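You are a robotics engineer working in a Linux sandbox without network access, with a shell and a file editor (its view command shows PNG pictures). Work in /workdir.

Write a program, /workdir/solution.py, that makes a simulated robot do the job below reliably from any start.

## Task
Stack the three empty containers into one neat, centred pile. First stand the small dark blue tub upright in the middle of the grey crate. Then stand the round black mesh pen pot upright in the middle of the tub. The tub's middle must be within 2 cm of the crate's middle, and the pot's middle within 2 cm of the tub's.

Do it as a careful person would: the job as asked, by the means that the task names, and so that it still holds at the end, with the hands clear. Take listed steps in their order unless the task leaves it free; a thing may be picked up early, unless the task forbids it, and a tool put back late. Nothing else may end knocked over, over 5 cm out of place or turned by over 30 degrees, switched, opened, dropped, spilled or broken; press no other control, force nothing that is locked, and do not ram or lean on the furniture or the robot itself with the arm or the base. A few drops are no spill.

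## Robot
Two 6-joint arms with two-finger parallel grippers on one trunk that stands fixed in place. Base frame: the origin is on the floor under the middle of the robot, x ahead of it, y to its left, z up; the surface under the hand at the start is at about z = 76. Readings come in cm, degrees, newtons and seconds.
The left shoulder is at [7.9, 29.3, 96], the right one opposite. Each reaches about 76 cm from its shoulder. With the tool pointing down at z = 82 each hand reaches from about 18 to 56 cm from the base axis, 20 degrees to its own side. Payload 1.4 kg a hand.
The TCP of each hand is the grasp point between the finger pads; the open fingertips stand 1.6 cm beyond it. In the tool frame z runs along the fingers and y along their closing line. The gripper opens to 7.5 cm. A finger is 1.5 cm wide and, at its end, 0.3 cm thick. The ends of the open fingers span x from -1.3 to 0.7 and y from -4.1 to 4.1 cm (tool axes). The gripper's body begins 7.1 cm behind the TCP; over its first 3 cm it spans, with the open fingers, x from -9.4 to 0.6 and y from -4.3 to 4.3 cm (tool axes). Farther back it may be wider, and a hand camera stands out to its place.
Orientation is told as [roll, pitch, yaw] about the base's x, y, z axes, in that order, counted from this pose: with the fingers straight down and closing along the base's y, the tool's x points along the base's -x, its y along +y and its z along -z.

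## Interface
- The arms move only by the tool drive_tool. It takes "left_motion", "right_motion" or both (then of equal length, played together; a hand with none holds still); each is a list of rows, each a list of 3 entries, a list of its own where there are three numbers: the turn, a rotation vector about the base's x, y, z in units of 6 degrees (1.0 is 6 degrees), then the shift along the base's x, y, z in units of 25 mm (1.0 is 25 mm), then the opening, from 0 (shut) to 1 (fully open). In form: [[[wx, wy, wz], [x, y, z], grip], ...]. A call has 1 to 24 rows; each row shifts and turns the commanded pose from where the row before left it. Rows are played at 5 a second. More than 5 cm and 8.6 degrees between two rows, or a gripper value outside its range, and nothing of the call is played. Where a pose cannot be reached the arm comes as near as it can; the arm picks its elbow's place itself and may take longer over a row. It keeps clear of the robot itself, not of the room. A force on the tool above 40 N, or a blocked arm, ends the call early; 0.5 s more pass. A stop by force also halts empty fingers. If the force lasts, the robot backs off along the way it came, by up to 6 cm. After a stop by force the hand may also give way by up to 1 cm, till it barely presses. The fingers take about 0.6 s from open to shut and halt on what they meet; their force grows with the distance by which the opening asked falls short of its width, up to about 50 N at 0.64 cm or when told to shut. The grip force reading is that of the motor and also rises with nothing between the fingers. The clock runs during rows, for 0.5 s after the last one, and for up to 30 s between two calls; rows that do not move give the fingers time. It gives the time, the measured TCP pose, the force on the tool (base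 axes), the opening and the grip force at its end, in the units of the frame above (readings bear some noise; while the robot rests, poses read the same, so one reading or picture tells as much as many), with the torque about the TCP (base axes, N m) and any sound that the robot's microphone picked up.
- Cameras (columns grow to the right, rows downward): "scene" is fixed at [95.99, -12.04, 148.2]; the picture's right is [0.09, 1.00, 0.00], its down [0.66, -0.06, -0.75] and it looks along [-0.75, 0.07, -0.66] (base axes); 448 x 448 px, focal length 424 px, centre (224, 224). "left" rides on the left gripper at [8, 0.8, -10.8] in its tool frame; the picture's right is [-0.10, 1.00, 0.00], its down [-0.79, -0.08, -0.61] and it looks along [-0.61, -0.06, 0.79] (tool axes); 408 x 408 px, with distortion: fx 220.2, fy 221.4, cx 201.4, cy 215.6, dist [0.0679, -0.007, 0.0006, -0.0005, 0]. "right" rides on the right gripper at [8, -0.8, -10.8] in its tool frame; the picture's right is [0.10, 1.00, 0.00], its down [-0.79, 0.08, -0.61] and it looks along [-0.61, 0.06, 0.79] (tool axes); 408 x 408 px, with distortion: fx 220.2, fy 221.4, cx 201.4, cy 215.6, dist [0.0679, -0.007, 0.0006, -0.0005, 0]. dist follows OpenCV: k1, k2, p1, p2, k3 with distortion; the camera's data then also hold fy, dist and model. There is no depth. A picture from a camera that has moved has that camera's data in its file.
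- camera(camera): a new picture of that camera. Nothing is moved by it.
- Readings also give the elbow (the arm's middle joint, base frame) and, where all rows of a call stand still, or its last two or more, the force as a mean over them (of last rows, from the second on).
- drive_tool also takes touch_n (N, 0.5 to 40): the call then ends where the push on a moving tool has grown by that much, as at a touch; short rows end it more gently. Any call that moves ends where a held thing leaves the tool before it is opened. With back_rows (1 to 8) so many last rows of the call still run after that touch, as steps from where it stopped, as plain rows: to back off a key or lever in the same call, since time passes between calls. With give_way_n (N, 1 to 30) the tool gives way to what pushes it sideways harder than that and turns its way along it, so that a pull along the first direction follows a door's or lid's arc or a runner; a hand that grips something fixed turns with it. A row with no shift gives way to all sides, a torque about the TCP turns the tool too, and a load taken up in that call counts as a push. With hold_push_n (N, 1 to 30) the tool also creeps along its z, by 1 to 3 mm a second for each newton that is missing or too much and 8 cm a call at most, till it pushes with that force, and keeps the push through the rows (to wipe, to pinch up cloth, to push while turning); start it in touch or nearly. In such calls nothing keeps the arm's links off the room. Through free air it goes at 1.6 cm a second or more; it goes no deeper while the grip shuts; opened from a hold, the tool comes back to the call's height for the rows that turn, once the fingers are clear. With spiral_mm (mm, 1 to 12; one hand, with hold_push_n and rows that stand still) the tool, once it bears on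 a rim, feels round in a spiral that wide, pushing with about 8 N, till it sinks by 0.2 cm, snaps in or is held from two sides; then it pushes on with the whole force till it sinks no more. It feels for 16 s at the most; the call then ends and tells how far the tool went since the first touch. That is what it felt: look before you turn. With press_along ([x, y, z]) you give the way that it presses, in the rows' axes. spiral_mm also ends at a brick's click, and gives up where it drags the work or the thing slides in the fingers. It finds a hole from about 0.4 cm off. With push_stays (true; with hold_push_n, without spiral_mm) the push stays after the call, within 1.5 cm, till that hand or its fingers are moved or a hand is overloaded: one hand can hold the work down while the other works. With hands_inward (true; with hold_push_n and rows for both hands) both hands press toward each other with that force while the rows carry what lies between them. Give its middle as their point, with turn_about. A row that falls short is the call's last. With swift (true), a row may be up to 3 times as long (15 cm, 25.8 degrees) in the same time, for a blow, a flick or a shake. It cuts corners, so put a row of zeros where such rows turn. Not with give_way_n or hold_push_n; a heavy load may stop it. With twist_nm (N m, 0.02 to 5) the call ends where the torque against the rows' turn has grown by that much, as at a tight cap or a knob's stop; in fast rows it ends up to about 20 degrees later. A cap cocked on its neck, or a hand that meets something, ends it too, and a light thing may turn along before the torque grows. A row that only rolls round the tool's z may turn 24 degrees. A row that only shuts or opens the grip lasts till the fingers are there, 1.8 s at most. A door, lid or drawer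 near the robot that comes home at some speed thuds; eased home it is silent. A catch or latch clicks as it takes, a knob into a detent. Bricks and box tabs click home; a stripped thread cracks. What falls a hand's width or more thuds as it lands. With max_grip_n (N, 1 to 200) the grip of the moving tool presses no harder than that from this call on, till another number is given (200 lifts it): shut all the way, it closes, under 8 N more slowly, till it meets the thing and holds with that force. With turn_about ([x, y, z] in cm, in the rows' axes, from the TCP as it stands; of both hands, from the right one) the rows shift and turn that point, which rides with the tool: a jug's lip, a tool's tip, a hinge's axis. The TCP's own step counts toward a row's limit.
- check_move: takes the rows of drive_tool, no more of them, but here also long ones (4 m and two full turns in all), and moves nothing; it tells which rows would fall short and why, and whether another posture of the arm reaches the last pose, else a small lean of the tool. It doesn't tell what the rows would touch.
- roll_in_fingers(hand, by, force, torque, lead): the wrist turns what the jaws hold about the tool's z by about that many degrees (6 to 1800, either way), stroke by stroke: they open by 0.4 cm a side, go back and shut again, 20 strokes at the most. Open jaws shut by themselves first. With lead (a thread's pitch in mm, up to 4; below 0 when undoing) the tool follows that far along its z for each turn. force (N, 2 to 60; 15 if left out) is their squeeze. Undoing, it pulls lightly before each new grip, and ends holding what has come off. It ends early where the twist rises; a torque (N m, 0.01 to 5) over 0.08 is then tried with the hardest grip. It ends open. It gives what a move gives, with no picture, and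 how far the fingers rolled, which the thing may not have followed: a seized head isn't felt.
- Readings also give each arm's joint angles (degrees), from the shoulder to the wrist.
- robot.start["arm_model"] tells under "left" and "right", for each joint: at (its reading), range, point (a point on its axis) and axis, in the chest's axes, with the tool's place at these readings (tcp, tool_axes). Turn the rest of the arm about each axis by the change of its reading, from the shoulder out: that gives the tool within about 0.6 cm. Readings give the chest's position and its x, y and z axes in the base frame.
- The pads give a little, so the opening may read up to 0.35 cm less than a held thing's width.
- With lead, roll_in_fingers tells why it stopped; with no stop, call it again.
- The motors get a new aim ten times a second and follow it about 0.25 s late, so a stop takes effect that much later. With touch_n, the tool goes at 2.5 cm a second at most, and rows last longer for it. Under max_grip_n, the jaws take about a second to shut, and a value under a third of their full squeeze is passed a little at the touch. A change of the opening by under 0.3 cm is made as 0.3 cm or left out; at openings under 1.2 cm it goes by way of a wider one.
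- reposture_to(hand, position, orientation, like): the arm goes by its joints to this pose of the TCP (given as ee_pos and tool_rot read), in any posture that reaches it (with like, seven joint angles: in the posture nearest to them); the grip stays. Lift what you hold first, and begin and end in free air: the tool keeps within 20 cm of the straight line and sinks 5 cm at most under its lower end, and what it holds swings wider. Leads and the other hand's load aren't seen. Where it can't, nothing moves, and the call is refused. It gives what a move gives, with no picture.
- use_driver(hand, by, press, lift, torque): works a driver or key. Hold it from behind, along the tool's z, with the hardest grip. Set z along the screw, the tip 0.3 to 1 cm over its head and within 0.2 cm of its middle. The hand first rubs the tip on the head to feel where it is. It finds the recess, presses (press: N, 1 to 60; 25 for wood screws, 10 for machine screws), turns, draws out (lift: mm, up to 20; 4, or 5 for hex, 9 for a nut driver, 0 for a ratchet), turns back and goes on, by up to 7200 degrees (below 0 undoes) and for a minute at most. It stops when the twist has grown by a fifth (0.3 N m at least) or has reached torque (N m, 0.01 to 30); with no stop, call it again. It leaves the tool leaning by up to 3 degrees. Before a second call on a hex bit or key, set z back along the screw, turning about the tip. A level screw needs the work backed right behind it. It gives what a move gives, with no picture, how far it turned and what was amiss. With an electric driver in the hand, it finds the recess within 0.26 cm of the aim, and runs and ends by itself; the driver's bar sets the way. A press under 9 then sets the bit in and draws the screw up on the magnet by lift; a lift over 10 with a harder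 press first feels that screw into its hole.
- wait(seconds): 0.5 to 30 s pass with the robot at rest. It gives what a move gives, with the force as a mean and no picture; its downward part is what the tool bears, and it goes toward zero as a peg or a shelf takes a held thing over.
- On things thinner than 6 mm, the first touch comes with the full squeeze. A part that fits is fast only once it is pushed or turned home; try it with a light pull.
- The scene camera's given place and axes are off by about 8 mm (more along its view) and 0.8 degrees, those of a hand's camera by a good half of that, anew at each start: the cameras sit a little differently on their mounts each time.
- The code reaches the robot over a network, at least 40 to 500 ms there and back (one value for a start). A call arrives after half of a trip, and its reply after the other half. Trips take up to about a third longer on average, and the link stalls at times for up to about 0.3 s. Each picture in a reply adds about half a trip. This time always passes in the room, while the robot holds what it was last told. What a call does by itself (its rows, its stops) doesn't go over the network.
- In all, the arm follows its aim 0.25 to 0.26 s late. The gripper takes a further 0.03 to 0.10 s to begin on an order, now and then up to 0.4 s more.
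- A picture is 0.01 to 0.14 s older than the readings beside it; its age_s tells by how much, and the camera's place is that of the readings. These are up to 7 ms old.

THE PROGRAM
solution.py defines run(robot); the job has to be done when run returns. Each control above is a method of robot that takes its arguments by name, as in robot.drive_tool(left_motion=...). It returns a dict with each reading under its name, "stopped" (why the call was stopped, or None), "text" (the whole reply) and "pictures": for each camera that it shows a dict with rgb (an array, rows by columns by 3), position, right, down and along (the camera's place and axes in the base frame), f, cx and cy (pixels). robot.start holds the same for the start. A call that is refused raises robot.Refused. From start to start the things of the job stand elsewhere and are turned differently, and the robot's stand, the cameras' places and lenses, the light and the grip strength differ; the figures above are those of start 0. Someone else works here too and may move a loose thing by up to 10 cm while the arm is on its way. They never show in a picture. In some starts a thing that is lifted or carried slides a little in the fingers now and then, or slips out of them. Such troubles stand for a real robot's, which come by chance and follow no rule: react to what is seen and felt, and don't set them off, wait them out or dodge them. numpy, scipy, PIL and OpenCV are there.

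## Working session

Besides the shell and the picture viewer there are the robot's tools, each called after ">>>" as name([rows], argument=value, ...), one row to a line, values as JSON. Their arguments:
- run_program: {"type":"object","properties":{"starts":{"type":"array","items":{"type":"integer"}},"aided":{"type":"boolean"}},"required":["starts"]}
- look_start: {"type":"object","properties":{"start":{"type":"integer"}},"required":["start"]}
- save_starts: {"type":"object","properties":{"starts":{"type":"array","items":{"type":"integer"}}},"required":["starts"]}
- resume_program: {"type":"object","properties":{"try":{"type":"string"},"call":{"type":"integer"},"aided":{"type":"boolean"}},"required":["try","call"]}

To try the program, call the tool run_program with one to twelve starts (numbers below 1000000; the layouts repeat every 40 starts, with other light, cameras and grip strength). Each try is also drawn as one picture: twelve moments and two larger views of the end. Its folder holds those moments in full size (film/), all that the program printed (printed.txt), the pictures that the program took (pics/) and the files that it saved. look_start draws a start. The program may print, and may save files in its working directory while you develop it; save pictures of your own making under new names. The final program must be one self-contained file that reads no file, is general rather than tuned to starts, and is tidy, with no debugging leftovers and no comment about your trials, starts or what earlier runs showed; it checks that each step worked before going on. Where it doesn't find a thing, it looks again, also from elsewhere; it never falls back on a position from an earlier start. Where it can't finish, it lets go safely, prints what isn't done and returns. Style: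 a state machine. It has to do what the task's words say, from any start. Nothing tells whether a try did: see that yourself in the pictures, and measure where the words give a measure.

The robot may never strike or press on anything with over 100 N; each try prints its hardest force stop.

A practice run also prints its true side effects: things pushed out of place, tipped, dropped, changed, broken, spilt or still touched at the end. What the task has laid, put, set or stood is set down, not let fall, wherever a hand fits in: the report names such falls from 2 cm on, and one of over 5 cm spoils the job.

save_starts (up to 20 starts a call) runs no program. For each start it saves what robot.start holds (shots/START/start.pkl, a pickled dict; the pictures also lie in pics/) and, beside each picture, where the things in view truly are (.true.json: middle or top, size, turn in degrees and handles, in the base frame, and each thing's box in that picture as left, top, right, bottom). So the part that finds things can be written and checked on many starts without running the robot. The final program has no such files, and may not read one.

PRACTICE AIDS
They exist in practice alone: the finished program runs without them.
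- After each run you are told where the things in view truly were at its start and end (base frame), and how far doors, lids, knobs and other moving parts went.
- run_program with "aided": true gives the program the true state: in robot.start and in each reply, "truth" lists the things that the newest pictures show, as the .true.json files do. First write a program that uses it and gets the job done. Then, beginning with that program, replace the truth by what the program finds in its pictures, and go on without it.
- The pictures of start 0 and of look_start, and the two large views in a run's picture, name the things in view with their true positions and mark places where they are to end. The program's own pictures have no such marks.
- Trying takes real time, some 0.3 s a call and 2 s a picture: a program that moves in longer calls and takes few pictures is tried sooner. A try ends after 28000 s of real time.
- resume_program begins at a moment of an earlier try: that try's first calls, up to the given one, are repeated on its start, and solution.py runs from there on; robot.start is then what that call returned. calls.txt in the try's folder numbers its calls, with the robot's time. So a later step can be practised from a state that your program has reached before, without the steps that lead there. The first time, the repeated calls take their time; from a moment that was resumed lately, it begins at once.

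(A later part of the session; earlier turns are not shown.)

>>> run_program(starts=[1000,1001,1002,1003,1004,1005,1006,1007,1008,1009,1010,1011])

```text
start 1000: the program ran to its end; ended at 175 s after 83 calls; force stops 0; side effects: none; picture: runs/020_start1000/film.png
truly, at the start (base frame, cm): small plastic tub middle [39.0, 24.0, 80.5], turned 0.0 degrees; crate top [42.0, -7.0, 77.2], turned -90.0 degrees; pen pot middle [33.0, -37.0, 80.9], turned -90.0 degrees; small plastic tub top [39.0, 24.0, 76.3], turned 0.0 degrees; hand-out crate middle [42.0, -7.0, 84.5], turned -90.0 degrees; wet wipe pack middle [28.4, 73.8, 78.5], turned -40.0 degrees; travel wipe sachet middle [30.3, 78.8, 81.5], turned -78.0 degrees; wet wipe pack middle [45.2, 75.9, 83.6], turned -7.0 degrees; wet wipe pack middle [36.4, 80.9, 78.5], turned -37.0 degrees; packing card middle [45.0, -46.0, 76.0], turned -86.0 degrees; wet wipe pack middle [55.8, 71.2, 78.5], turned -4.0 degrees
truly, at the end (base frame, cm): small plastic tub middle [42.0, -7.3, 81.7], turned 0.0 degrees; pen pot middle [42.4, -6.8, 82.4], turned -89.0 degrees; packing card middle [45.0, -46.0, 76.0], turned -86.0 degrees; hand-out crate middle [42.0, -7.0, 84.5], turned -90.0 degrees; rubber stamp middle [39.0, -65.0, 79.9], turned -80.0 degrees
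Done: the tub is 0.3 cm off the crate's middle, the pot 1.1 cm off the tub's.

start 1001: the program ran to its end; ended at 175 s after 83 calls; force stops 0; side effects: none; picture: runs/020_start1001/film.png
truly, at the start (base frame, cm): small plastic tub middle [39.0, 29.0, 80.5], turned 0.0 degrees; crate top [42.0, -2.0, 77.2], turned -90.0 degrees; pen pot middle [33.0, -32.0, 80.9], turned -90.0 degrees; small plastic tub top [39.0, 29.0, 76.3], turned 0.0 degrees; hand-out crate middle [42.0, -2.0, 84.5], turned -90.0 degrees; wet wipe pack middle [28.4, 78.8, 78.5], turned -40.0 degrees; travel wipe sachet middle [30.3, 83.8, 81.5], turned -78.0 degrees; wet wipe pack middle [45.2, 80.9, 83.6], turned -7.0 degrees; packing card middle [45.0, -41.0, 76.0], turned -86.0 degrees
truly, at the end (base frame, cm): small plastic tub middle [41.4, -2.2, 81.7], turned -90.0 degrees; crate top [42.0, -2.0, 77.2], turned -90.0 degrees; pen pot middle [41.5, -1.7, 82.4], turned -92.0 degrees; small plastic tub top [41.4, -2.2, 77.5], turned -90.0 degrees; packing card middle [45.0, -41.0, 76.0], turned -86.0 degrees; rubber stamp middle [39.0, -60.0, 79.9], turned -80.0 degrees; hand-out crate middle [42.0, -2.0, 84.5], turned -90.0 degrees
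truly, parts that move: kitchen scale tare button slides from 0 (shut) to 2 (open) mm: -0 at the start, -0 to -0 on the way, -0 at the end
Done: the tub is 0.4 cm off the crate's middle, the pot 0.3 cm off the tub's.

start 1002: the program ran to its end; ended at 258 s after 111 calls; force stops 0; side effects: none; picture: runs/020_start1002/film.png
truly, at the start (base frame, cm): small plastic tub middle [49.0, 29.0, 80.5], turned 0.0 degrees; crate top [52.0, -2.0, 77.2], turned -90.0 degrees; pen pot middle [43.0, -32.0, 80.9], turned -90.0 degrees; small plastic tub top [49.0, 29.0, 76.3], turned 0.0 degrees; hand-out crate middle [52.0, -2.0, 84.5], turned -90.0 degrees; wet wipe pack middle [38.4, 78.8, 78.5], turned -40.0 degrees; travel wipe sachet middle [40.3, 83.8, 81.5], turned -78.0 degrees; wet wipe pack middle [55.2, 80.9, 83.6], turned -7.0 degrees; wet wipe pack middle [46.4, 85.9, 78.5], turned -37.0 degrees; packing card middle [55.0, -41.0, 76.0], turned -86.0 degrees
truly, at the end (base frame, cm): small plastic tub middle [51.9, -2.0, 81.7], turned -91.0 degrees; pen pot middle [51.7, -2.3, 82.4], turned -78.0 degrees; packing card middle [55.0, -41.0, 76.0], turned -86.0 degrees
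truly, parts that move: kitchen scale tare button slides from 0 (shut) to 2 (open) mm: -0 at the start, -0 to -0 on the way, -0 at the end
Done: the tub is 0.1 cm off the crate's middle, the pot 0.4 cm off the tub's.

start 1003: the program ran to its end; ended at 241 s after 118 calls; force stops 0; side effects: none; picture: runs/020_start1003/film.png
truly, at the start (base frame, cm): small plastic tub middle [44.0, 24.0, 80.5], turned 0.0 degrees; crate top [47.0, -7.0, 77.2], turned -90.0 degrees; pen pot middle [38.0, -37.0, 80.9], turned -90.0 degrees; small plastic tub top [44.0, 24.0, 76.3], turned 0.0 degrees; hand-out crate middle [47.0, -7.0, 84.5], turned -90.0 degrees; wet wipe pack middle [33.4, 73.8, 78.5], turned -40.0 degrees; travel wipe sachet middle [35.3, 78.8, 81.5], turned -78.0 degrees; wet wipe pack middle [50.2, 75.9, 83.6], turned -7.0 degrees; wet wipe pack middle [41.4, 80.9, 78.5], turned -37.0 degrees; wet wipe pack middle [60.8, 71.2, 78.5], turned -4.0 degrees; wet wipe pack middle [59.2, 81.5, 87.6], turned -88.0 degrees; packing card middle [50.0, -46.0, 76.0], turned -86.0 degrees; wet wipe pack middle [49.7, 89.8, 83.4], turned -165.0 degrees
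truly, at the end (base frame, cm): small plastic tub middle [47.4, -7.4, 81.7], turned -90.0 degrees; pen pot middle [47.4, -7.6, 82.4], turned -89.0 degrees; hand-out crate middle [47.0, -7.0, 84.5], turned -90.0 degrees; packing card middle [50.0, -46.0, 76.0], turned -86.0 degrees
truly, parts that move: kitchen scale tare button slides from 0 (shut) to 2 (open) mm: -0 at the start, -0 to -0 on the way, -0 at the end
Done: the tub is 0.5 cm off the crate's middle, the pot 0.5 cm off the tub's.

start 1004: the program ran to its end; ended at 184 s after 86 calls; force stops 0; side effects: none; picture: runs/020_start1004/film.png
truly, at the start (base frame, cm): small plastic tub middle [44.0, 34.0, 80.5], turned 0.0 degrees; crate top [47.0, 3.0, 77.2], turned -90.0 degrees; pen pot middle [38.0, -27.0, 80.9], turned -90.0 degrees; small plastic tub top [44.0, 34.0, 76.3], turned 0.0 degrees; hand-out crate middle [47.0, 3.0, 84.5], turned -90.0 degrees; wet wipe pack middle [33.4, 83.8, 78.5], turned -40.0 degrees; packing card middle [50.0, -36.0, 76.0], turned -86.0 degrees; travel wipe sachet middle [35.3, 88.8, 81.5], turned -78.0 degrees
truly, at the end (base frame, cm): small plastic tub middle [47.2, 2.6, 81.7], turned 0.0 degrees; crate top [47.0, 3.0, 77.2], turned -90.0 degrees; pen pot middle [47.6, 2.7, 82.4], turned -89.0 degrees; small plastic tub top [47.2, 2.6, 77.5], turned 0.0 degrees; packing card middle [50.0, -36.0, 76.0], turned -86.0 degrees; rubber stamp middle [44.0, -55.0, 79.9], turned -80.0 degrees; hand-out crate middle [47.0, 3.0, 84.5], turned -90.0 degrees
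truly, parts that move: kitchen scale tare button slides from 0 (shut) to 2 (open) mm: -0 at the start, -0 to -0 on the way, -0 at the end
Done: the tub is 0.6 cm off the crate's middle, the pot 0.0 cm off the tub's.

start 1005: the program ran to its end; ended at 247 s after 115 calls; force stops 0; side effects: none; picture: runs/020_start1005/film.png
truly, at the start (base frame, cm): small plastic tub middle [49.0, 24.0, 80.5], turned 0.0 degrees; crate top [52.0, -7.0, 77.2], turned -90.0 degrees; pen pot middle [43.0, -37.0, 80.9], turned -90.0 degrees; small plastic tub top [49.0, 24.0, 76.3], turned 0.0 degrees; hand-out crate middle [52.0, -7.0, 84.5], turned -90.0 degrees; wet wipe pack middle [38.4, 73.8, 78.5], turned -40.0 degrees; travel wipe sachet middle [40.3, 78.8, 81.5], turned -78.0 degrees; wet wipe pack middle [55.2, 75.9, 83.6], turned -7.0 degrees; wet wipe pack middle [46.4, 80.9, 78.5], turned -37.0 degrees; wet wipe pack middle [65.8, 71.2, 78.5], turned -4.0 degrees; wet wipe pack middle [64.2, 81.5, 87.6], turned -88.0 degrees; wet wipe pack middle [54.7, 89.8, 83.4], turned -165.0 degrees; wet wipe pack middle [51.4, 90.6, 78.5], turned -33.0 degrees
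truly, at the end (base frame, cm): small plastic tub middle [52.0, -7.1, 81.7], turned -90.0 degrees; pen pot middle [52.6, -6.7, 82.4], turned -78.0 degrees; hand-out crate middle [52.0, -7.0, 84.5], turned -90.0 degrees; packing card middle [55.0, -46.0, 76.0], turned -86.0 degrees
truly, parts that move: kitchen scale tare button slides from 0 (shut) to 2 (open) mm: -0 at the start, -0 to -0 on the way, -0 at the end
Done: the tub is 0.0 cm off the crate's middle, the pot 1.0 cm off the tub's.

start 1006: the program ran to its end; ended at 261 s after 112 calls; force stops 0; side effects: none; picture: runs/020_start1006/film.png
truly, at the start (base frame, cm): small plastic tub middle [44.0, 29.0, 80.5], turned 0.0 degrees; crate top [47.0, -2.0, 77.2], turned -90.0 degrees; pen pot middle [38.0, -32.0, 80.9], turned -90.0 degrees; small plastic tub top [44.0, 29.0, 76.3], turned 0.0 degrees; hand-out crate middle [47.0, -2.0, 84.5], turned -90.0 degrees; wet wipe pack middle [33.4, 78.8, 78.5], turned -40.0 degrees; travel wipe sachet middle [35.3, 83.8, 81.5], turned -78.0 degrees; wet wipe pack middle [50.2, 80.9, 83.6], turned -7.0 degrees; wet wipe pack middle [41.4, 85.9, 78.5], turned -37.0 degrees; wet wipe pack middle [60.8, 76.2, 78.5], turned -4.0 degrees; packing card middle [50.0, -41.0, 76.0], turned -86.0 degrees; wet wipe pack middle [59.2, 86.5, 87.6], turned -88.0 degrees; wet wipe pack middle [49.7, 94.8, 83.4], turned -165.0 degrees
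truly, at the end (base frame, cm): small plastic tub middle [47.0, -2.5, 81.7], turned -91.0 degrees; pen pot middle [47.3, -2.2, 82.4], turned -71.0 degrees; packing card middle [50.0, -41.0, 76.0], turned -86.0 degrees; rubber stamp middle [44.0, -60.0, 79.9], turned -80.0 degrees; hand-out crate middle [47.0, -2.0, 84.5], turned -90.0 degrees
truly, parts that move: kitchen scale tare button slides from 0 (shut) to 2 (open) mm: -0 at the start, -0 to -0 on the way, -0 at the end
carry: the left arm stopped in row 11 (left hand): the held thing left the tool; the commanded pose is now the measured one
Done: the tub is 0.4 cm off the crate's middle, the pot 0.2 cm off the tub's.

start 1007: the program ran to its end; ended at 210 s after 75 calls; force stops 0; side effects: none; picture: runs/020_start1007/film.png
truly, at the start (base frame, cm): small plastic tub middle [39.0, 24.0, 80.5], turned 0.0 degrees; crate top [42.0, -7.0, 77.2], turned -90.0 degrees; pen pot middle [33.0, -37.0, 80.9], turned -90.0 degrees; small plastic tub top [39.0, 24.0, 76.3], turned 0.0 degrees; hand-out crate middle [42.0, -7.0, 84.5], turned -90.0 degrees; packing card middle [45.0, -46.0, 76.0], turned -86.0 degrees
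truly, at the end (base frame, cm): small plastic tub middle [41.9, -7.2, 81.7], turned 0.0 degrees; crate top [42.0, -7.0, 77.2], turned -90.0 degrees; pen pot middle [41.7, -7.4, 82.4], turned -87.0 degrees; small plastic tub top [41.9, -7.2, 77.5], turned 0.0 degrees; packing card middle [45.0, -46.0, 76.0], turned -86.0 degrees; hand-out crate middle [42.0, -7.0, 84.5], turned -90.0 degrees; rubber stamp middle [39.0, -65.0, 79.9], turned -80.0 degrees
Done: the tub is 0.1 cm off the crate's middle, the pot 0.6 cm off the tub's.

start 1008: the program ran to its end; ended at 314 s after 150 calls; force stops 0; side effects: none; picture: runs/020_start1008/film.png
truly, at the start (base frame, cm): small plastic tub middle [49.0, 24.0, 80.5], turned 0.0 degrees; pen pot middle [43.0, -37.0, 80.9], turned -90.0 degrees; small plastic tub top [49.0, 24.0, 76.3], turned 0.0 degrees; hand-out crate middle [52.0, -7.0, 84.5], turned -90.0 degrees; wet wipe pack middle [38.4, 73.8, 78.5], turned -40.0 degrees; travel wipe sachet middle [40.3, 78.8, 81.5], turned -78.0 degrees; wet wipe pack middle [55.2, 75.9, 83.6], turned -7.0 degrees; wet wipe pack middle [46.4, 80.9, 78.5], turned -37.0 degrees
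truly, at the end (base frame, cm): small plastic tub middle [51.8, -6.9, 81.7], turned -90.0 degrees; pen pot middle [52.0, -7.1, 82.4], turned -72.0 degrees; hand-out crate middle [52.0, -7.0, 84.5], turned -90.0 degrees; packing card middle [55.0, -46.0, 76.0], turned -86.0 degrees
truly, parts that move: kitchen scale tare button slides from 0 (shut) to 2 (open) mm: -0 at the start, -0 to -0 on the way, -0 at the end
Done: the tub is 0.4 cm off the crate's middle, the pot 0.9 cm off the tub's.

start 1009: the program ran to its end; ended at 285 s after 134 calls; force stops 0; side effects: none; picture: runs/020_start1009/film.png
truly, at the start (base frame, cm): small plastic tub middle [49.0, 39.0, 80.5], turned 0.0 degrees; crate top [52.0, 8.0, 77.2], turned -90.0 degrees; pen pot middle [43.0, -22.0, 80.9], turned -90.0 degrees; small plastic tub top [49.0, 39.0, 76.3], turned 0.0 degrees; hand-out crate middle [52.0, 8.0, 84.5], turned -90.0 degrees; packing card middle [55.0, -31.0, 76.0], turned -86.0 degrees
truly, at the end (base frame, cm): small plastic tub middle [51.8, 7.7, 81.7], turned -90.0 degrees; pen pot middle [51.8, 7.7, 82.4], turned -110.0 degrees; rubber stamp middle [49.0, -50.0, 79.9], turned -80.0 degrees; packing card middle [55.0, -31.0, 76.0], turned -86.0 degrees; hand-out crate middle [52.0, 8.0, 84.5], turned -90.0 degrees
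truly, parts that move: kitchen scale tare button slides from 0 (shut) to 2 (open) mm: -0 at the start, -0 to -0 on the way, -0 at the end
carry: the left arm stopped in row 8 (left hand): the held thing left the tool; the commanded pose is now the measured one
Done: the tub is 0.2 cm off the crate's middle, the pot 0.5 cm off the tub's.

start 1010: the program ran to its end; ended at 219 s after 85 calls; force stops 0; side effects: none; picture: runs/020_start1010/film.png
truly, at the start (base frame, cm): small plastic tub middle [39.0, 24.0, 80.5], turned 0.0 degrees; crate top [42.0, -7.0, 77.2], turned -90.0 degrees; pen pot middle [33.0, -37.0, 80.9], turned -90.0 degrees; small plastic tub top [39.0, 24.0, 76.3], turned 0.0 degrees; hand-out crate middle [42.0, -7.0, 84.5], turned -90.0 degrees; packing card middle [45.0, -46.0, 76.0], turned -86.0 degrees
truly, at the end (base frame, cm): small plastic tub middle [42.0, -7.0, 81.7], turned -92.0 degrees; crate top [42.0, -7.0, 77.2], turned -90.0 degrees; pen pot middle [42.3, -6.8, 82.4], turned -91.0 degrees; small plastic tub top [42.0, -7.0, 77.5], turned -92.0 degrees; packing card middle [45.0, -46.0, 76.0], turned -86.0 degrees; hand-out crate middle [42.0, -7.0, 84.5], turned -90.0 degrees
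truly, parts that move: kitchen scale tare button slides from 0 (shut) to 2 (open) mm: -0 at the start, -0 to -0 on the way, -0 at the end
Done: the tub is 0.2 cm off the crate's middle, the pot 0.5 cm off the tub's.

start 1011: the program ran to its end; ended at 199 s after 90 calls; force stops 0; side effects: none; picture: runs/020_start1011/film.png
truly, at the start (base frame, cm): small plastic tub middle [44.0, 39.0, 80.5], turned 0.0 degrees; crate top [47.0, 8.0, 77.2], turned -90.0 degrees; pen pot middle [38.0, -22.0, 80.9], turned -90.0 degrees; small plastic tub top [44.0, 39.0, 76.3], turned 0.0 degrees; hand-out crate middle [47.0, 8.0, 84.5], turned -90.0 degrees; wet wipe pack middle [33.4, 88.8, 78.5], turned -40.0 degrees; travel wipe sachet middle [35.3, 93.8, 81.5], turned -78.0 degrees; packing card middle [50.0, -31.0, 76.0], turned -86.0 degrees; wet wipe pack middle [50.2, 90.9, 83.6], turned -7.0 degrees; wet wipe pack middle [41.4, 95.9, 78.5], turned -37.0 degrees
truly, at the end (base frame, cm): small plastic tub middle [47.1, 7.9, 81.7], turned -90.0 degrees; crate top [47.0, 8.0, 77.2], turned -90.0 degrees; pen pot middle [47.2, 8.0, 82.4], turned -94.0 degrees; small plastic tub top [47.1, 7.9, 77.5], turned -90.0 degrees; rubber stamp middle [44.0, -50.0, 79.9], turned -80.0 degrees; packing card middle [50.0, -31.0, 76.0], turned -86.0 degrees; hand-out crate middle [47.0, 8.0, 84.5], turned -90.0 degrees
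truly, parts that move: kitchen scale tare button slides from 0 (shut) to 2 (open) mm: -0 at the start, -0 to -0 on the way, -0 at the end
Done: the tub is 0.2 cm off the crate's middle, the pot 0.4 cm off the tub's.
```

```bash
cd /workdir && cat src/*.py | cmp - solution.py && echo SAME && wc -l solution.py && ls runs | tail -15 && cat runs/020_start1006/printed.txt && cat runs/020_start1008/printed.txt && ls runs/020_start1008
```

```text
SAME
1225 solution.py
019_start233
019_start234
019_start235
020_start1000
020_start1001
020_start1002
020_start1003
020_start1004
020_start1005
020_start1006
020_start1007
020_start1008
020_start1009
020_start1010
020_start1011
carry: the left arm stopped in row 11 (left hand): the held thing left the tool; the commanded pose is now the measured one
Done: the tub is 0.4 cm off the crate's middle, the pot 0.2 cm off the tub's.
Done: the tub is 0.4 cm off the crate's middle, the pot 0.9 cm off the tub's.
calls.txt
film
film.png
pics
printed.txt
solution.py
```

View /workdir/runs/020_start1006/film.png

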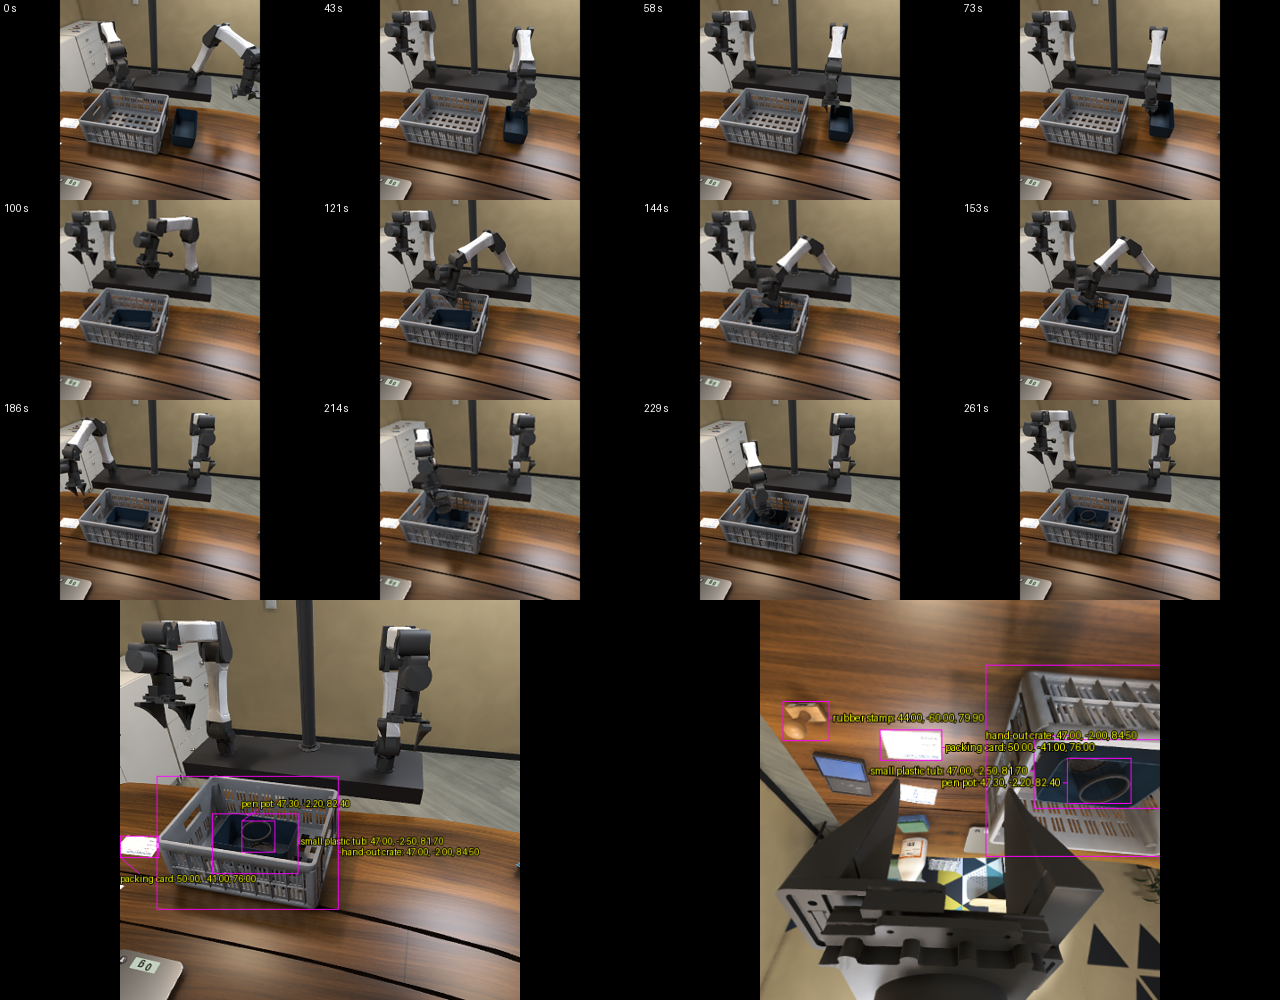

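>>> run_program(starts=[1012,1013,1014,1015,1016,1017,1018,1019,1020,1021,1022,1023])

```text
start 1012: the program ran to its end; ended at 237 s after 110 calls; force stops 0; side effects: none; picture: runs/021_start1012/film.png
truly, at the start (base frame, cm): small plastic tub middle [44.0, 24.0, 80.5], turned 0.0 degrees; crate top [47.0, -7.0, 77.2], turned -90.0 degrees; pen pot middle [38.0, -37.0, 80.9], turned -90.0 degrees; small plastic tub top [44.0, 24.0, 76.3], turned 0.0 degrees; hand-out crate middle [47.0, -7.0, 84.5], turned -90.0 degrees; wet wipe pack middle [33.4, 73.8, 78.5], turned -40.0 degrees; travel wipe sachet middle [35.3, 78.8, 81.5], turned -78.0 degrees; wet wipe pack middle [50.2, 75.9, 83.6], turned -7.0 degrees; wet wipe pack middle [41.4, 80.9, 78.5], turned -37.0 degrees; packing card middle [50.0, -46.0, 76.0], turned -86.0 degrees
truly, at the end (base frame, cm): small plastic tub middle [47.0, -7.1, 81.7], turned -90.0 degrees; pen pot middle [47.4, -6.9, 82.4], turned -92.0 degrees; packing card middle [50.0, -46.0, 76.0], turned -86.0 degrees; hand-out crate middle [47.0, -7.0, 84.5], turned -90.0 degrees
truly, parts that move: kitchen scale tare button slides from 0 (shut) to 2 (open) mm: -0 at the start, -0 to -0 on the way, -0 at the end
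Done: the tub is 0.1 cm off the crate's middle, the pot 0.6 cm off the tub's.

start 1013: the program ran to its end; ended at 164 s after 78 calls; force stops 0; side effects: none; picture: runs/021_start1013/film.png
truly, at the start (base frame, cm): small plastic tub middle [39.0, 29.0, 80.5], turned 0.0 degrees; crate top [42.0, -2.0, 77.2], turned -90.0 degrees; pen pot middle [33.0, -32.0, 80.9], turned -90.0 degrees; small plastic tub top [39.0, 29.0, 76.3], turned 0.0 degrees; hand-out crate middle [42.0, -2.0, 84.5], turned -90.0 degrees; packing card middle [45.0, -41.0, 76.0], turned -86.0 degrees
truly, at the end (base frame, cm): small plastic tub middle [42.2, -1.9, 81.7], turned -90.0 degrees; crate top [42.0, -2.0, 77.2], turned -90.0 degrees; pen pot middle [42.4, -1.9, 82.4], turned -90.0 degrees; small plastic tub top [42.2, -1.9, 77.5], turned -90.0 degrees; packing card middle [45.0, -41.0, 76.0], turned -86.0 degrees; hand-out crate middle [42.0, -2.0, 84.5], turned -90.0 degrees; rubber stamp middle [39.0, -60.0, 79.9], turned -80.0 degrees
truly, parts that move: kitchen scale tare button slides from 0 (shut) to 2 (open) mm: -0 at the start, -0 to -0 on the way, -0 at the end
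Done: the tub is 0.3 cm off the crate's middle, the pot 0.1 cm off the tub's.

start 1014: the program ran to its end; ended at 201 s after 85 calls; force stops 0; side effects: none; picture: runs/021_start1014/film.png
truly, at the start (base frame, cm): small plastic tub middle [54.0, 24.0, 80.5], turned 0.0 degrees; crate top [57.0, -7.0, 77.2], turned -90.0 degrees; pen pot middle [48.0, -37.0, 80.9], turned -90.0 degrees; small plastic tub top [54.0, 24.0, 76.3], turned 0.0 degrees; wet wipe pack middle [43.4, 73.8, 78.5], turned -40.0 degrees; hand-out crate middle [57.0, -7.0, 84.5], turned -90.0 degrees; travel wipe sachet middle [45.3, 78.8, 81.5], turned -78.0 degrees; wet wipe pack middle [51.4, 80.9, 78.5], turned -37.0 degrees; wet wipe pack middle [60.2, 75.9, 83.6], turned -7.0 degrees
truly, at the end (base frame, cm): small plastic tub middle [56.9, -7.0, 81.7], turned -91.0 degrees; pen pot middle [57.4, -6.8, 82.4], turned -72.0 degrees
Done: the tub is 0.2 cm off the crate's middle, the pot 0.3 cm off the tub's.

start 1015: the program ran to its end; ended at 344 s after 159 calls; force stops 0; side effects: none; picture: runs/021_start1015/film.png
truly, at the start (base frame, cm): small plastic tub middle [44.0, 24.0, 80.5], turned 0.0 degrees; crate top [47.0, -7.0, 77.2], turned -90.0 degrees; pen pot middle [38.0, -37.0, 80.9], turned -90.0 degrees; small plastic tub top [44.0, 24.0, 76.3], turned 0.0 degrees; wet wipe pack middle [33.4, 73.8, 78.5], turned -40.0 degrees; travel wipe sachet middle [35.3, 78.8, 81.5], turned -78.0 degrees; hand-out crate middle [47.0, -7.0, 84.5], turned -90.0 degrees; wet wipe pack middle [50.2, 75.9, 83.6], turned -7.0 degrees; wet wipe pack middle [41.4, 80.9, 78.5], turned -37.0 degrees; wet wipe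 pack middle [60.8, 71.2, 78.5], turned -4.0 degrees; wet wipe pack middle [59.2, 81.5, 87.6], turned -88.0 degrees; wet wipe pack middle [49.7, 89.8, 83.4], turned -165.0 degrees
truly, at the end (base frame, cm): small plastic tub middle [47.2, -7.2, 81.7], turned -91.0 degrees; pen pot middle [47.2, -7.0, 82.4], turned -95.0 degrees; hand-out crate middle [47.0, -7.0, 84.5], turned -90.0 degrees; packing card middle [50.0, -46.0, 76.0], turned -86.0 degrees
truly, parts that move: kitchen scale tare button slides from 0 (shut) to 2 (open) mm: -0 at the start, -0 to -0 on the way, -0 at the end
carry: the pot is not in the fingers
Done: the tub is 0.3 cm off the crate's middle, the pot 0.4 cm off the tub's.

start 1016: the program ran to its end; ended at 189 s after 88 calls; force stops 0; side effects: none; picture: runs/021_start1016/film.png
truly, at the start (base frame, cm): small plastic tub middle [39.0, 29.0, 80.5], turned 0.0 degrees; crate top [42.0, -2.0, 77.2], turned -90.0 degrees; pen pot middle [33.0, -32.0, 80.9], turned -90.0 degrees; small plastic tub top [39.0, 29.0, 76.3], turned 0.0 degrees; hand-out crate middle [42.0, -2.0, 84.5], turned -90.0 degrees; packing card middle [45.0, -41.0, 76.0], turned -86.0 degrees
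truly, at the end (base frame, cm): small plastic tub middle [42.1, -1.9, 81.7], turned -90.0 degrees; crate top [42.0, -2.0, 77.2], turned -90.0 degrees; pen pot middle [42.3, -1.5, 82.4], turned -103.0 degrees; small plastic tub top [42.1, -1.9, 77.5], turned -90.0 degrees; packing card middle [45.0, -41.0, 76.0], turned -86.0 degrees; hand-out crate middle [42.0, -2.0, 84.5], turned -90.0 degrees; rubber stamp middle [39.0, -60.0, 79.9], turned -80.0 degrees
truly, parts that move: kitchen scale tare button slides from 0 (shut) to 2 (open) mm: -0 at the start, -0 to -0 on the way, -0 at the end
Done: the tub is 0.3 cm off the crate's middle, the pot 0.5 cm off the tub's.

start 1017: the program ran to its end; ended at 198 s after 87 calls; force stops 0; side effects: none; picture: runs/021_start1017/film.png
truly, at the start (base frame, cm): small plastic tub middle [44.0, 34.0, 80.5], turned 0.0 degrees; crate top [47.0, 3.0, 77.2], turned -90.0 degrees; pen pot middle [38.0, -27.0, 80.9], turned -90.0 degrees; small plastic tub top [44.0, 34.0, 76.3], turned 0.0 degrees; hand-out crate middle [47.0, 3.0, 84.5], turned -90.0 degrees
truly, at the end (base frame, cm): small plastic tub middle [47.3, 3.0, 81.7], turned -90.0 degrees; crate top [47.0, 3.0, 77.2], turned -90.0 degrees; pen pot middle [47.1, 2.7, 82.4], turned -93.0 degrees; packing card middle [50.0, -36.0, 76.0], turned -86.0 degrees; rubber stamp middle [44.0, -55.0, 79.9], turned -80.0 degrees; hand-out crate middle [47.0, 3.0, 84.5], turned -90.0 degrees
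truly, parts that move: kitchen scale tare button slides from 0 (shut) to 2 (open) mm: -0 at the start, -0 to -0 on the way, -0 at the end
carry: the pot is not in the fingers
Done: the tub is 0.3 cm off the crate's middle, the pot 0.9 cm off the tub's.

start 1018: the program ran to its end; ended at 176 s after 82 calls; force stops 0; side effects: none; picture: runs/021_start1018/film.png
truly, at the start (base frame, cm): small plastic tub middle [39.0, 29.0, 80.5], turned 0.0 degrees; crate top [42.0, -2.0, 77.2], turned -90.0 degrees; pen pot middle [33.0, -32.0, 80.9], turned -90.0 degrees; small plastic tub top [39.0, 29.0, 76.3], turned 0.0 degrees; hand-out crate middle [42.0, -2.0, 84.5], turned -90.0 degrees; packing card middle [45.0, -41.0, 76.0], turned -86.0 degrees
truly, at the end (base frame, cm): small plastic tub middle [42.1, -2.2, 81.7], turned -90.0 degrees; crate top [42.0, -2.0, 77.2], turned -90.0 degrees; pen pot middle [41.9, -2.4, 82.4], turned -93.0 degrees; small plastic tub top [42.1, -2.2, 77.5], turned -90.0 degrees; packing card middle [45.0, -41.0, 76.0], turned -86.0 degrees; hand-out crate middle [42.0, -2.0, 84.5], turned -90.0 degrees; rubber stamp middle [39.0, -60.0, 79.9], turned -80.0 degrees
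truly, parts that move: kitchen scale tare button slides from 0 (shut) to 2 (open) mm: -0 at the start, -0 to -0 on the way, -0 at the end
Done: the tub is 0.2 cm off the crate's middle, the pot 0.2 cm off the tub's.

start 1019: the program ran to its end; ended at 206 s after 117 calls; force stops 0; side effects: none; picture: runs/021_start1019/film.png
truly, at the start (base frame, cm): small plastic tub middle [44.0, 19.0, 80.5], turned 0.0 degrees; crate top [47.0, -12.0, 77.2], turned -90.0 degrees; pen pot middle [38.0, -42.0, 80.9], turned -90.0 degrees; small plastic tub top [44.0, 19.0, 76.3], turned 0.0 degrees; wet wipe pack middle [33.4, 68.8, 78.5], turned -40.0 degrees; hand-out crate middle [47.0, -12.0, 84.5], turned -90.0 degrees; travel wipe sachet middle [35.3, 73.8, 81.5], turned -78.0 degrees; wet wipe pack middle [50.2, 70.9, 83.6], turned -7.0 degrees; wet wipe pack middle [41.4, 75.9, 78.5], turned -37.0 degrees; wet wipe pack middle [60.8, 66.2, 78.5], turned -4.0 degrees; wet wipe pack middle [59.2, 76.5, 87.6], turned -88.0 degrees
truly, at the end (base frame, cm): small plastic tub middle [47.1, -12.1, 81.7], turned -90.0 degrees; pen pot middle [47.5, -11.8, 82.4], turned -99.0 degrees; hand-out crate middle [47.0, -12.0, 84.5], turned -90.0 degrees; packing card middle [50.0, -51.0, 76.0], turned -86.0 degrees
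truly, parts that move: kitchen scale tare button slides from 0 (shut) to 2 (open) mm: -0 at the start, -0 to -0 on the way, -0 at the end
Done: the tub is 0.1 cm off the crate's middle, the pot 0.7 cm off the tub's.

start 1020: the program ran to its end; ended at 258 s after 110 calls; force stops 0; side effects: none; picture: runs/021_start1020/film.png
truly, at the start (base frame, cm): small plastic tub middle [49.0, 24.0, 80.5], turned 0.0 degrees; crate top [52.0, -7.0, 77.2], turned -90.0 degrees; pen pot middle [43.0, -37.0, 80.9], turned -90.0 degrees; small plastic tub top [49.0, 24.0, 76.3], turned 0.0 degrees; hand-out crate middle [52.0, -7.0, 84.5], turned -90.0 degrees; wet wipe pack middle [38.4, 73.8, 78.5], turned -40.0 degrees; travel wipe sachet middle [40.3, 78.8, 81.5], turned -78.0 degrees; wet wipe pack middle [55.2, 75.9, 83.6], turned -7.0 degrees; wet wipe pack middle [46.4, 80.9, 78.5], turned -37.0 degrees; wet wipe pack middle [64.2, 81.5, 87.6], turned -88.0 degrees; packing card middle [55.0, -46.0, 76.0], turned -86.0 degrees
truly, at the end (base frame, cm): small plastic tub middle [52.2, -7.1, 81.7], turned -91.0 degrees; pen pot middle [52.5, -6.8, 82.4], turned -91.0 degrees; hand-out crate middle [52.0, -7.0, 84.5], turned -90.0 degrees; packing card middle [55.0, -46.0, 76.0], turned -86.0 degrees
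truly, parts that move: kitchen scale tare button slides from 0 (shut) to 2 (open) mm: -0 at the start, -0 to -0 on the way, -0 at the end
Done: the tub is 0.2 cm off the crate's middle, the pot 0.5 cm off the tub's.

start 1021: the program ran to its end; ended at 348 s after 170 calls; force stops 0; side effects: none; picture: runs/021_start1021/film.png
truly, at the start (base frame, cm): small plastic tub middle [49.0, 29.0, 80.5], turned 0.0 degrees; crate top [52.0, -2.0, 77.2], turned -90.0 degrees; pen pot middle [43.0, -32.0, 80.9], turned -90.0 degrees; small plastic tub top [49.0, 29.0, 76.3], turned 0.0 degrees; wet wipe pack middle [38.4, 78.8, 78.5], turned -40.0 degrees; hand-out crate middle [52.0, -2.0, 84.5], turned -90.0 degrees; travel wipe sachet middle [40.3, 83.8, 81.5], turned -78.0 degrees; wet wipe pack middle [55.2, 80.9, 83.6], turned -7.0 degrees; wet wipe pack middle [46.4, 85.9, 78.5], turned -37.0 degrees
truly, at the end (base frame, cm): small plastic tub middle [52.1, -1.9, 81.7], turned -90.0 degrees; pen pot middle [52.3, -1.7, 82.4], turned -76.0 degrees; packing card middle [55.0, -41.0, 76.0], turned -86.0 degrees
carry: the left arm stopped in row 9 (left hand): the held thing left the tool; the commanded pose is now the measured one
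Done: the tub is 0.2 cm off the crate's middle, the pot 0.2 cm off the tub's.

start 1022: the program ran to its end; ended at 251 s after 122 calls; force stops 0; side effects: none; picture: runs/021_start1022/film.png
truly, at the start (base frame, cm): small plastic tub middle [54.0, 29.0, 80.5], turned 0.0 degrees; pen pot middle [48.0, -32.0, 80.9], turned -90.0 degrees; small plastic tub top [54.0, 29.0, 76.3], turned 0.0 degrees; wet wipe pack middle [43.4, 78.8, 78.5], turned -40.0 degrees; hand-out crate middle [57.0, -2.0, 84.5], turned -90.0 degrees; travel wipe sachet middle [45.3, 83.8, 81.5], turned -78.0 degrees; wet wipe pack middle [51.4, 85.9, 78.5], turned -37.0 degrees; wet wipe pack middle [60.2, 80.9, 83.6], turned -7.0 degrees
truly, at the end (base frame, cm): small plastic tub middle [57.0, -1.9, 81.7], turned -91.0 degrees; pen pot middle [57.4, -1.7, 82.4], turned -68.0 degrees
truly, parts that move: kitchen scale tare button slides from 0 (shut) to 2 (open) mm: -0 at the start, -0 to -0 on the way, -0 at the end
Done: the tub is 0.2 cm off the crate's middle, the pot 0.2 cm off the tub's.

start 1023: the program ran to its end; ended at 204 s after 83 calls; force stops 0; side effects: none; picture: runs/021_start1023/film.png
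truly, at the start (base frame, cm): small plastic tub middle [39.0, 34.0, 80.5], turned 0.0 degrees; crate top [42.0, 3.0, 77.2], turned -90.0 degrees; pen pot middle [33.0, -27.0, 80.9], turned -90.0 degrees; small plastic tub top [39.0, 34.0, 76.3], turned 0.0 degrees; hand-out crate middle [42.0, 3.0, 84.5], turned -90.0 degrees; packing card middle [45.0, -36.0, 76.0], turned -86.0 degrees
truly, at the end (base frame, cm): small plastic tub middle [41.9, 3.0, 81.7], turned -90.0 degrees; crate top [42.0, 3.0, 77.2], turned -90.0 degrees; pen pot middle [41.9, 3.0, 82.4], turned -89.0 degrees; small plastic tub top [41.9, 3.0, 77.5], turned -90.0 degrees; packing card middle [45.0, -36.0, 76.0], turned -86.0 degrees; rubber stamp middle [39.0, -55.0, 79.9], turned -80.0 degrees; hand-out crate middle [42.0, 3.0, 84.5], turned -90.0 degrees
truly, parts that move: kitchen scale tare button slides from 0 (shut) to 2 (open) mm: -0 at the start, -0 to -0 on the way, -0 at the end
Done: the tub is 0.1 cm off the crate's middle, the pot 0.4 cm off the tub's.
```

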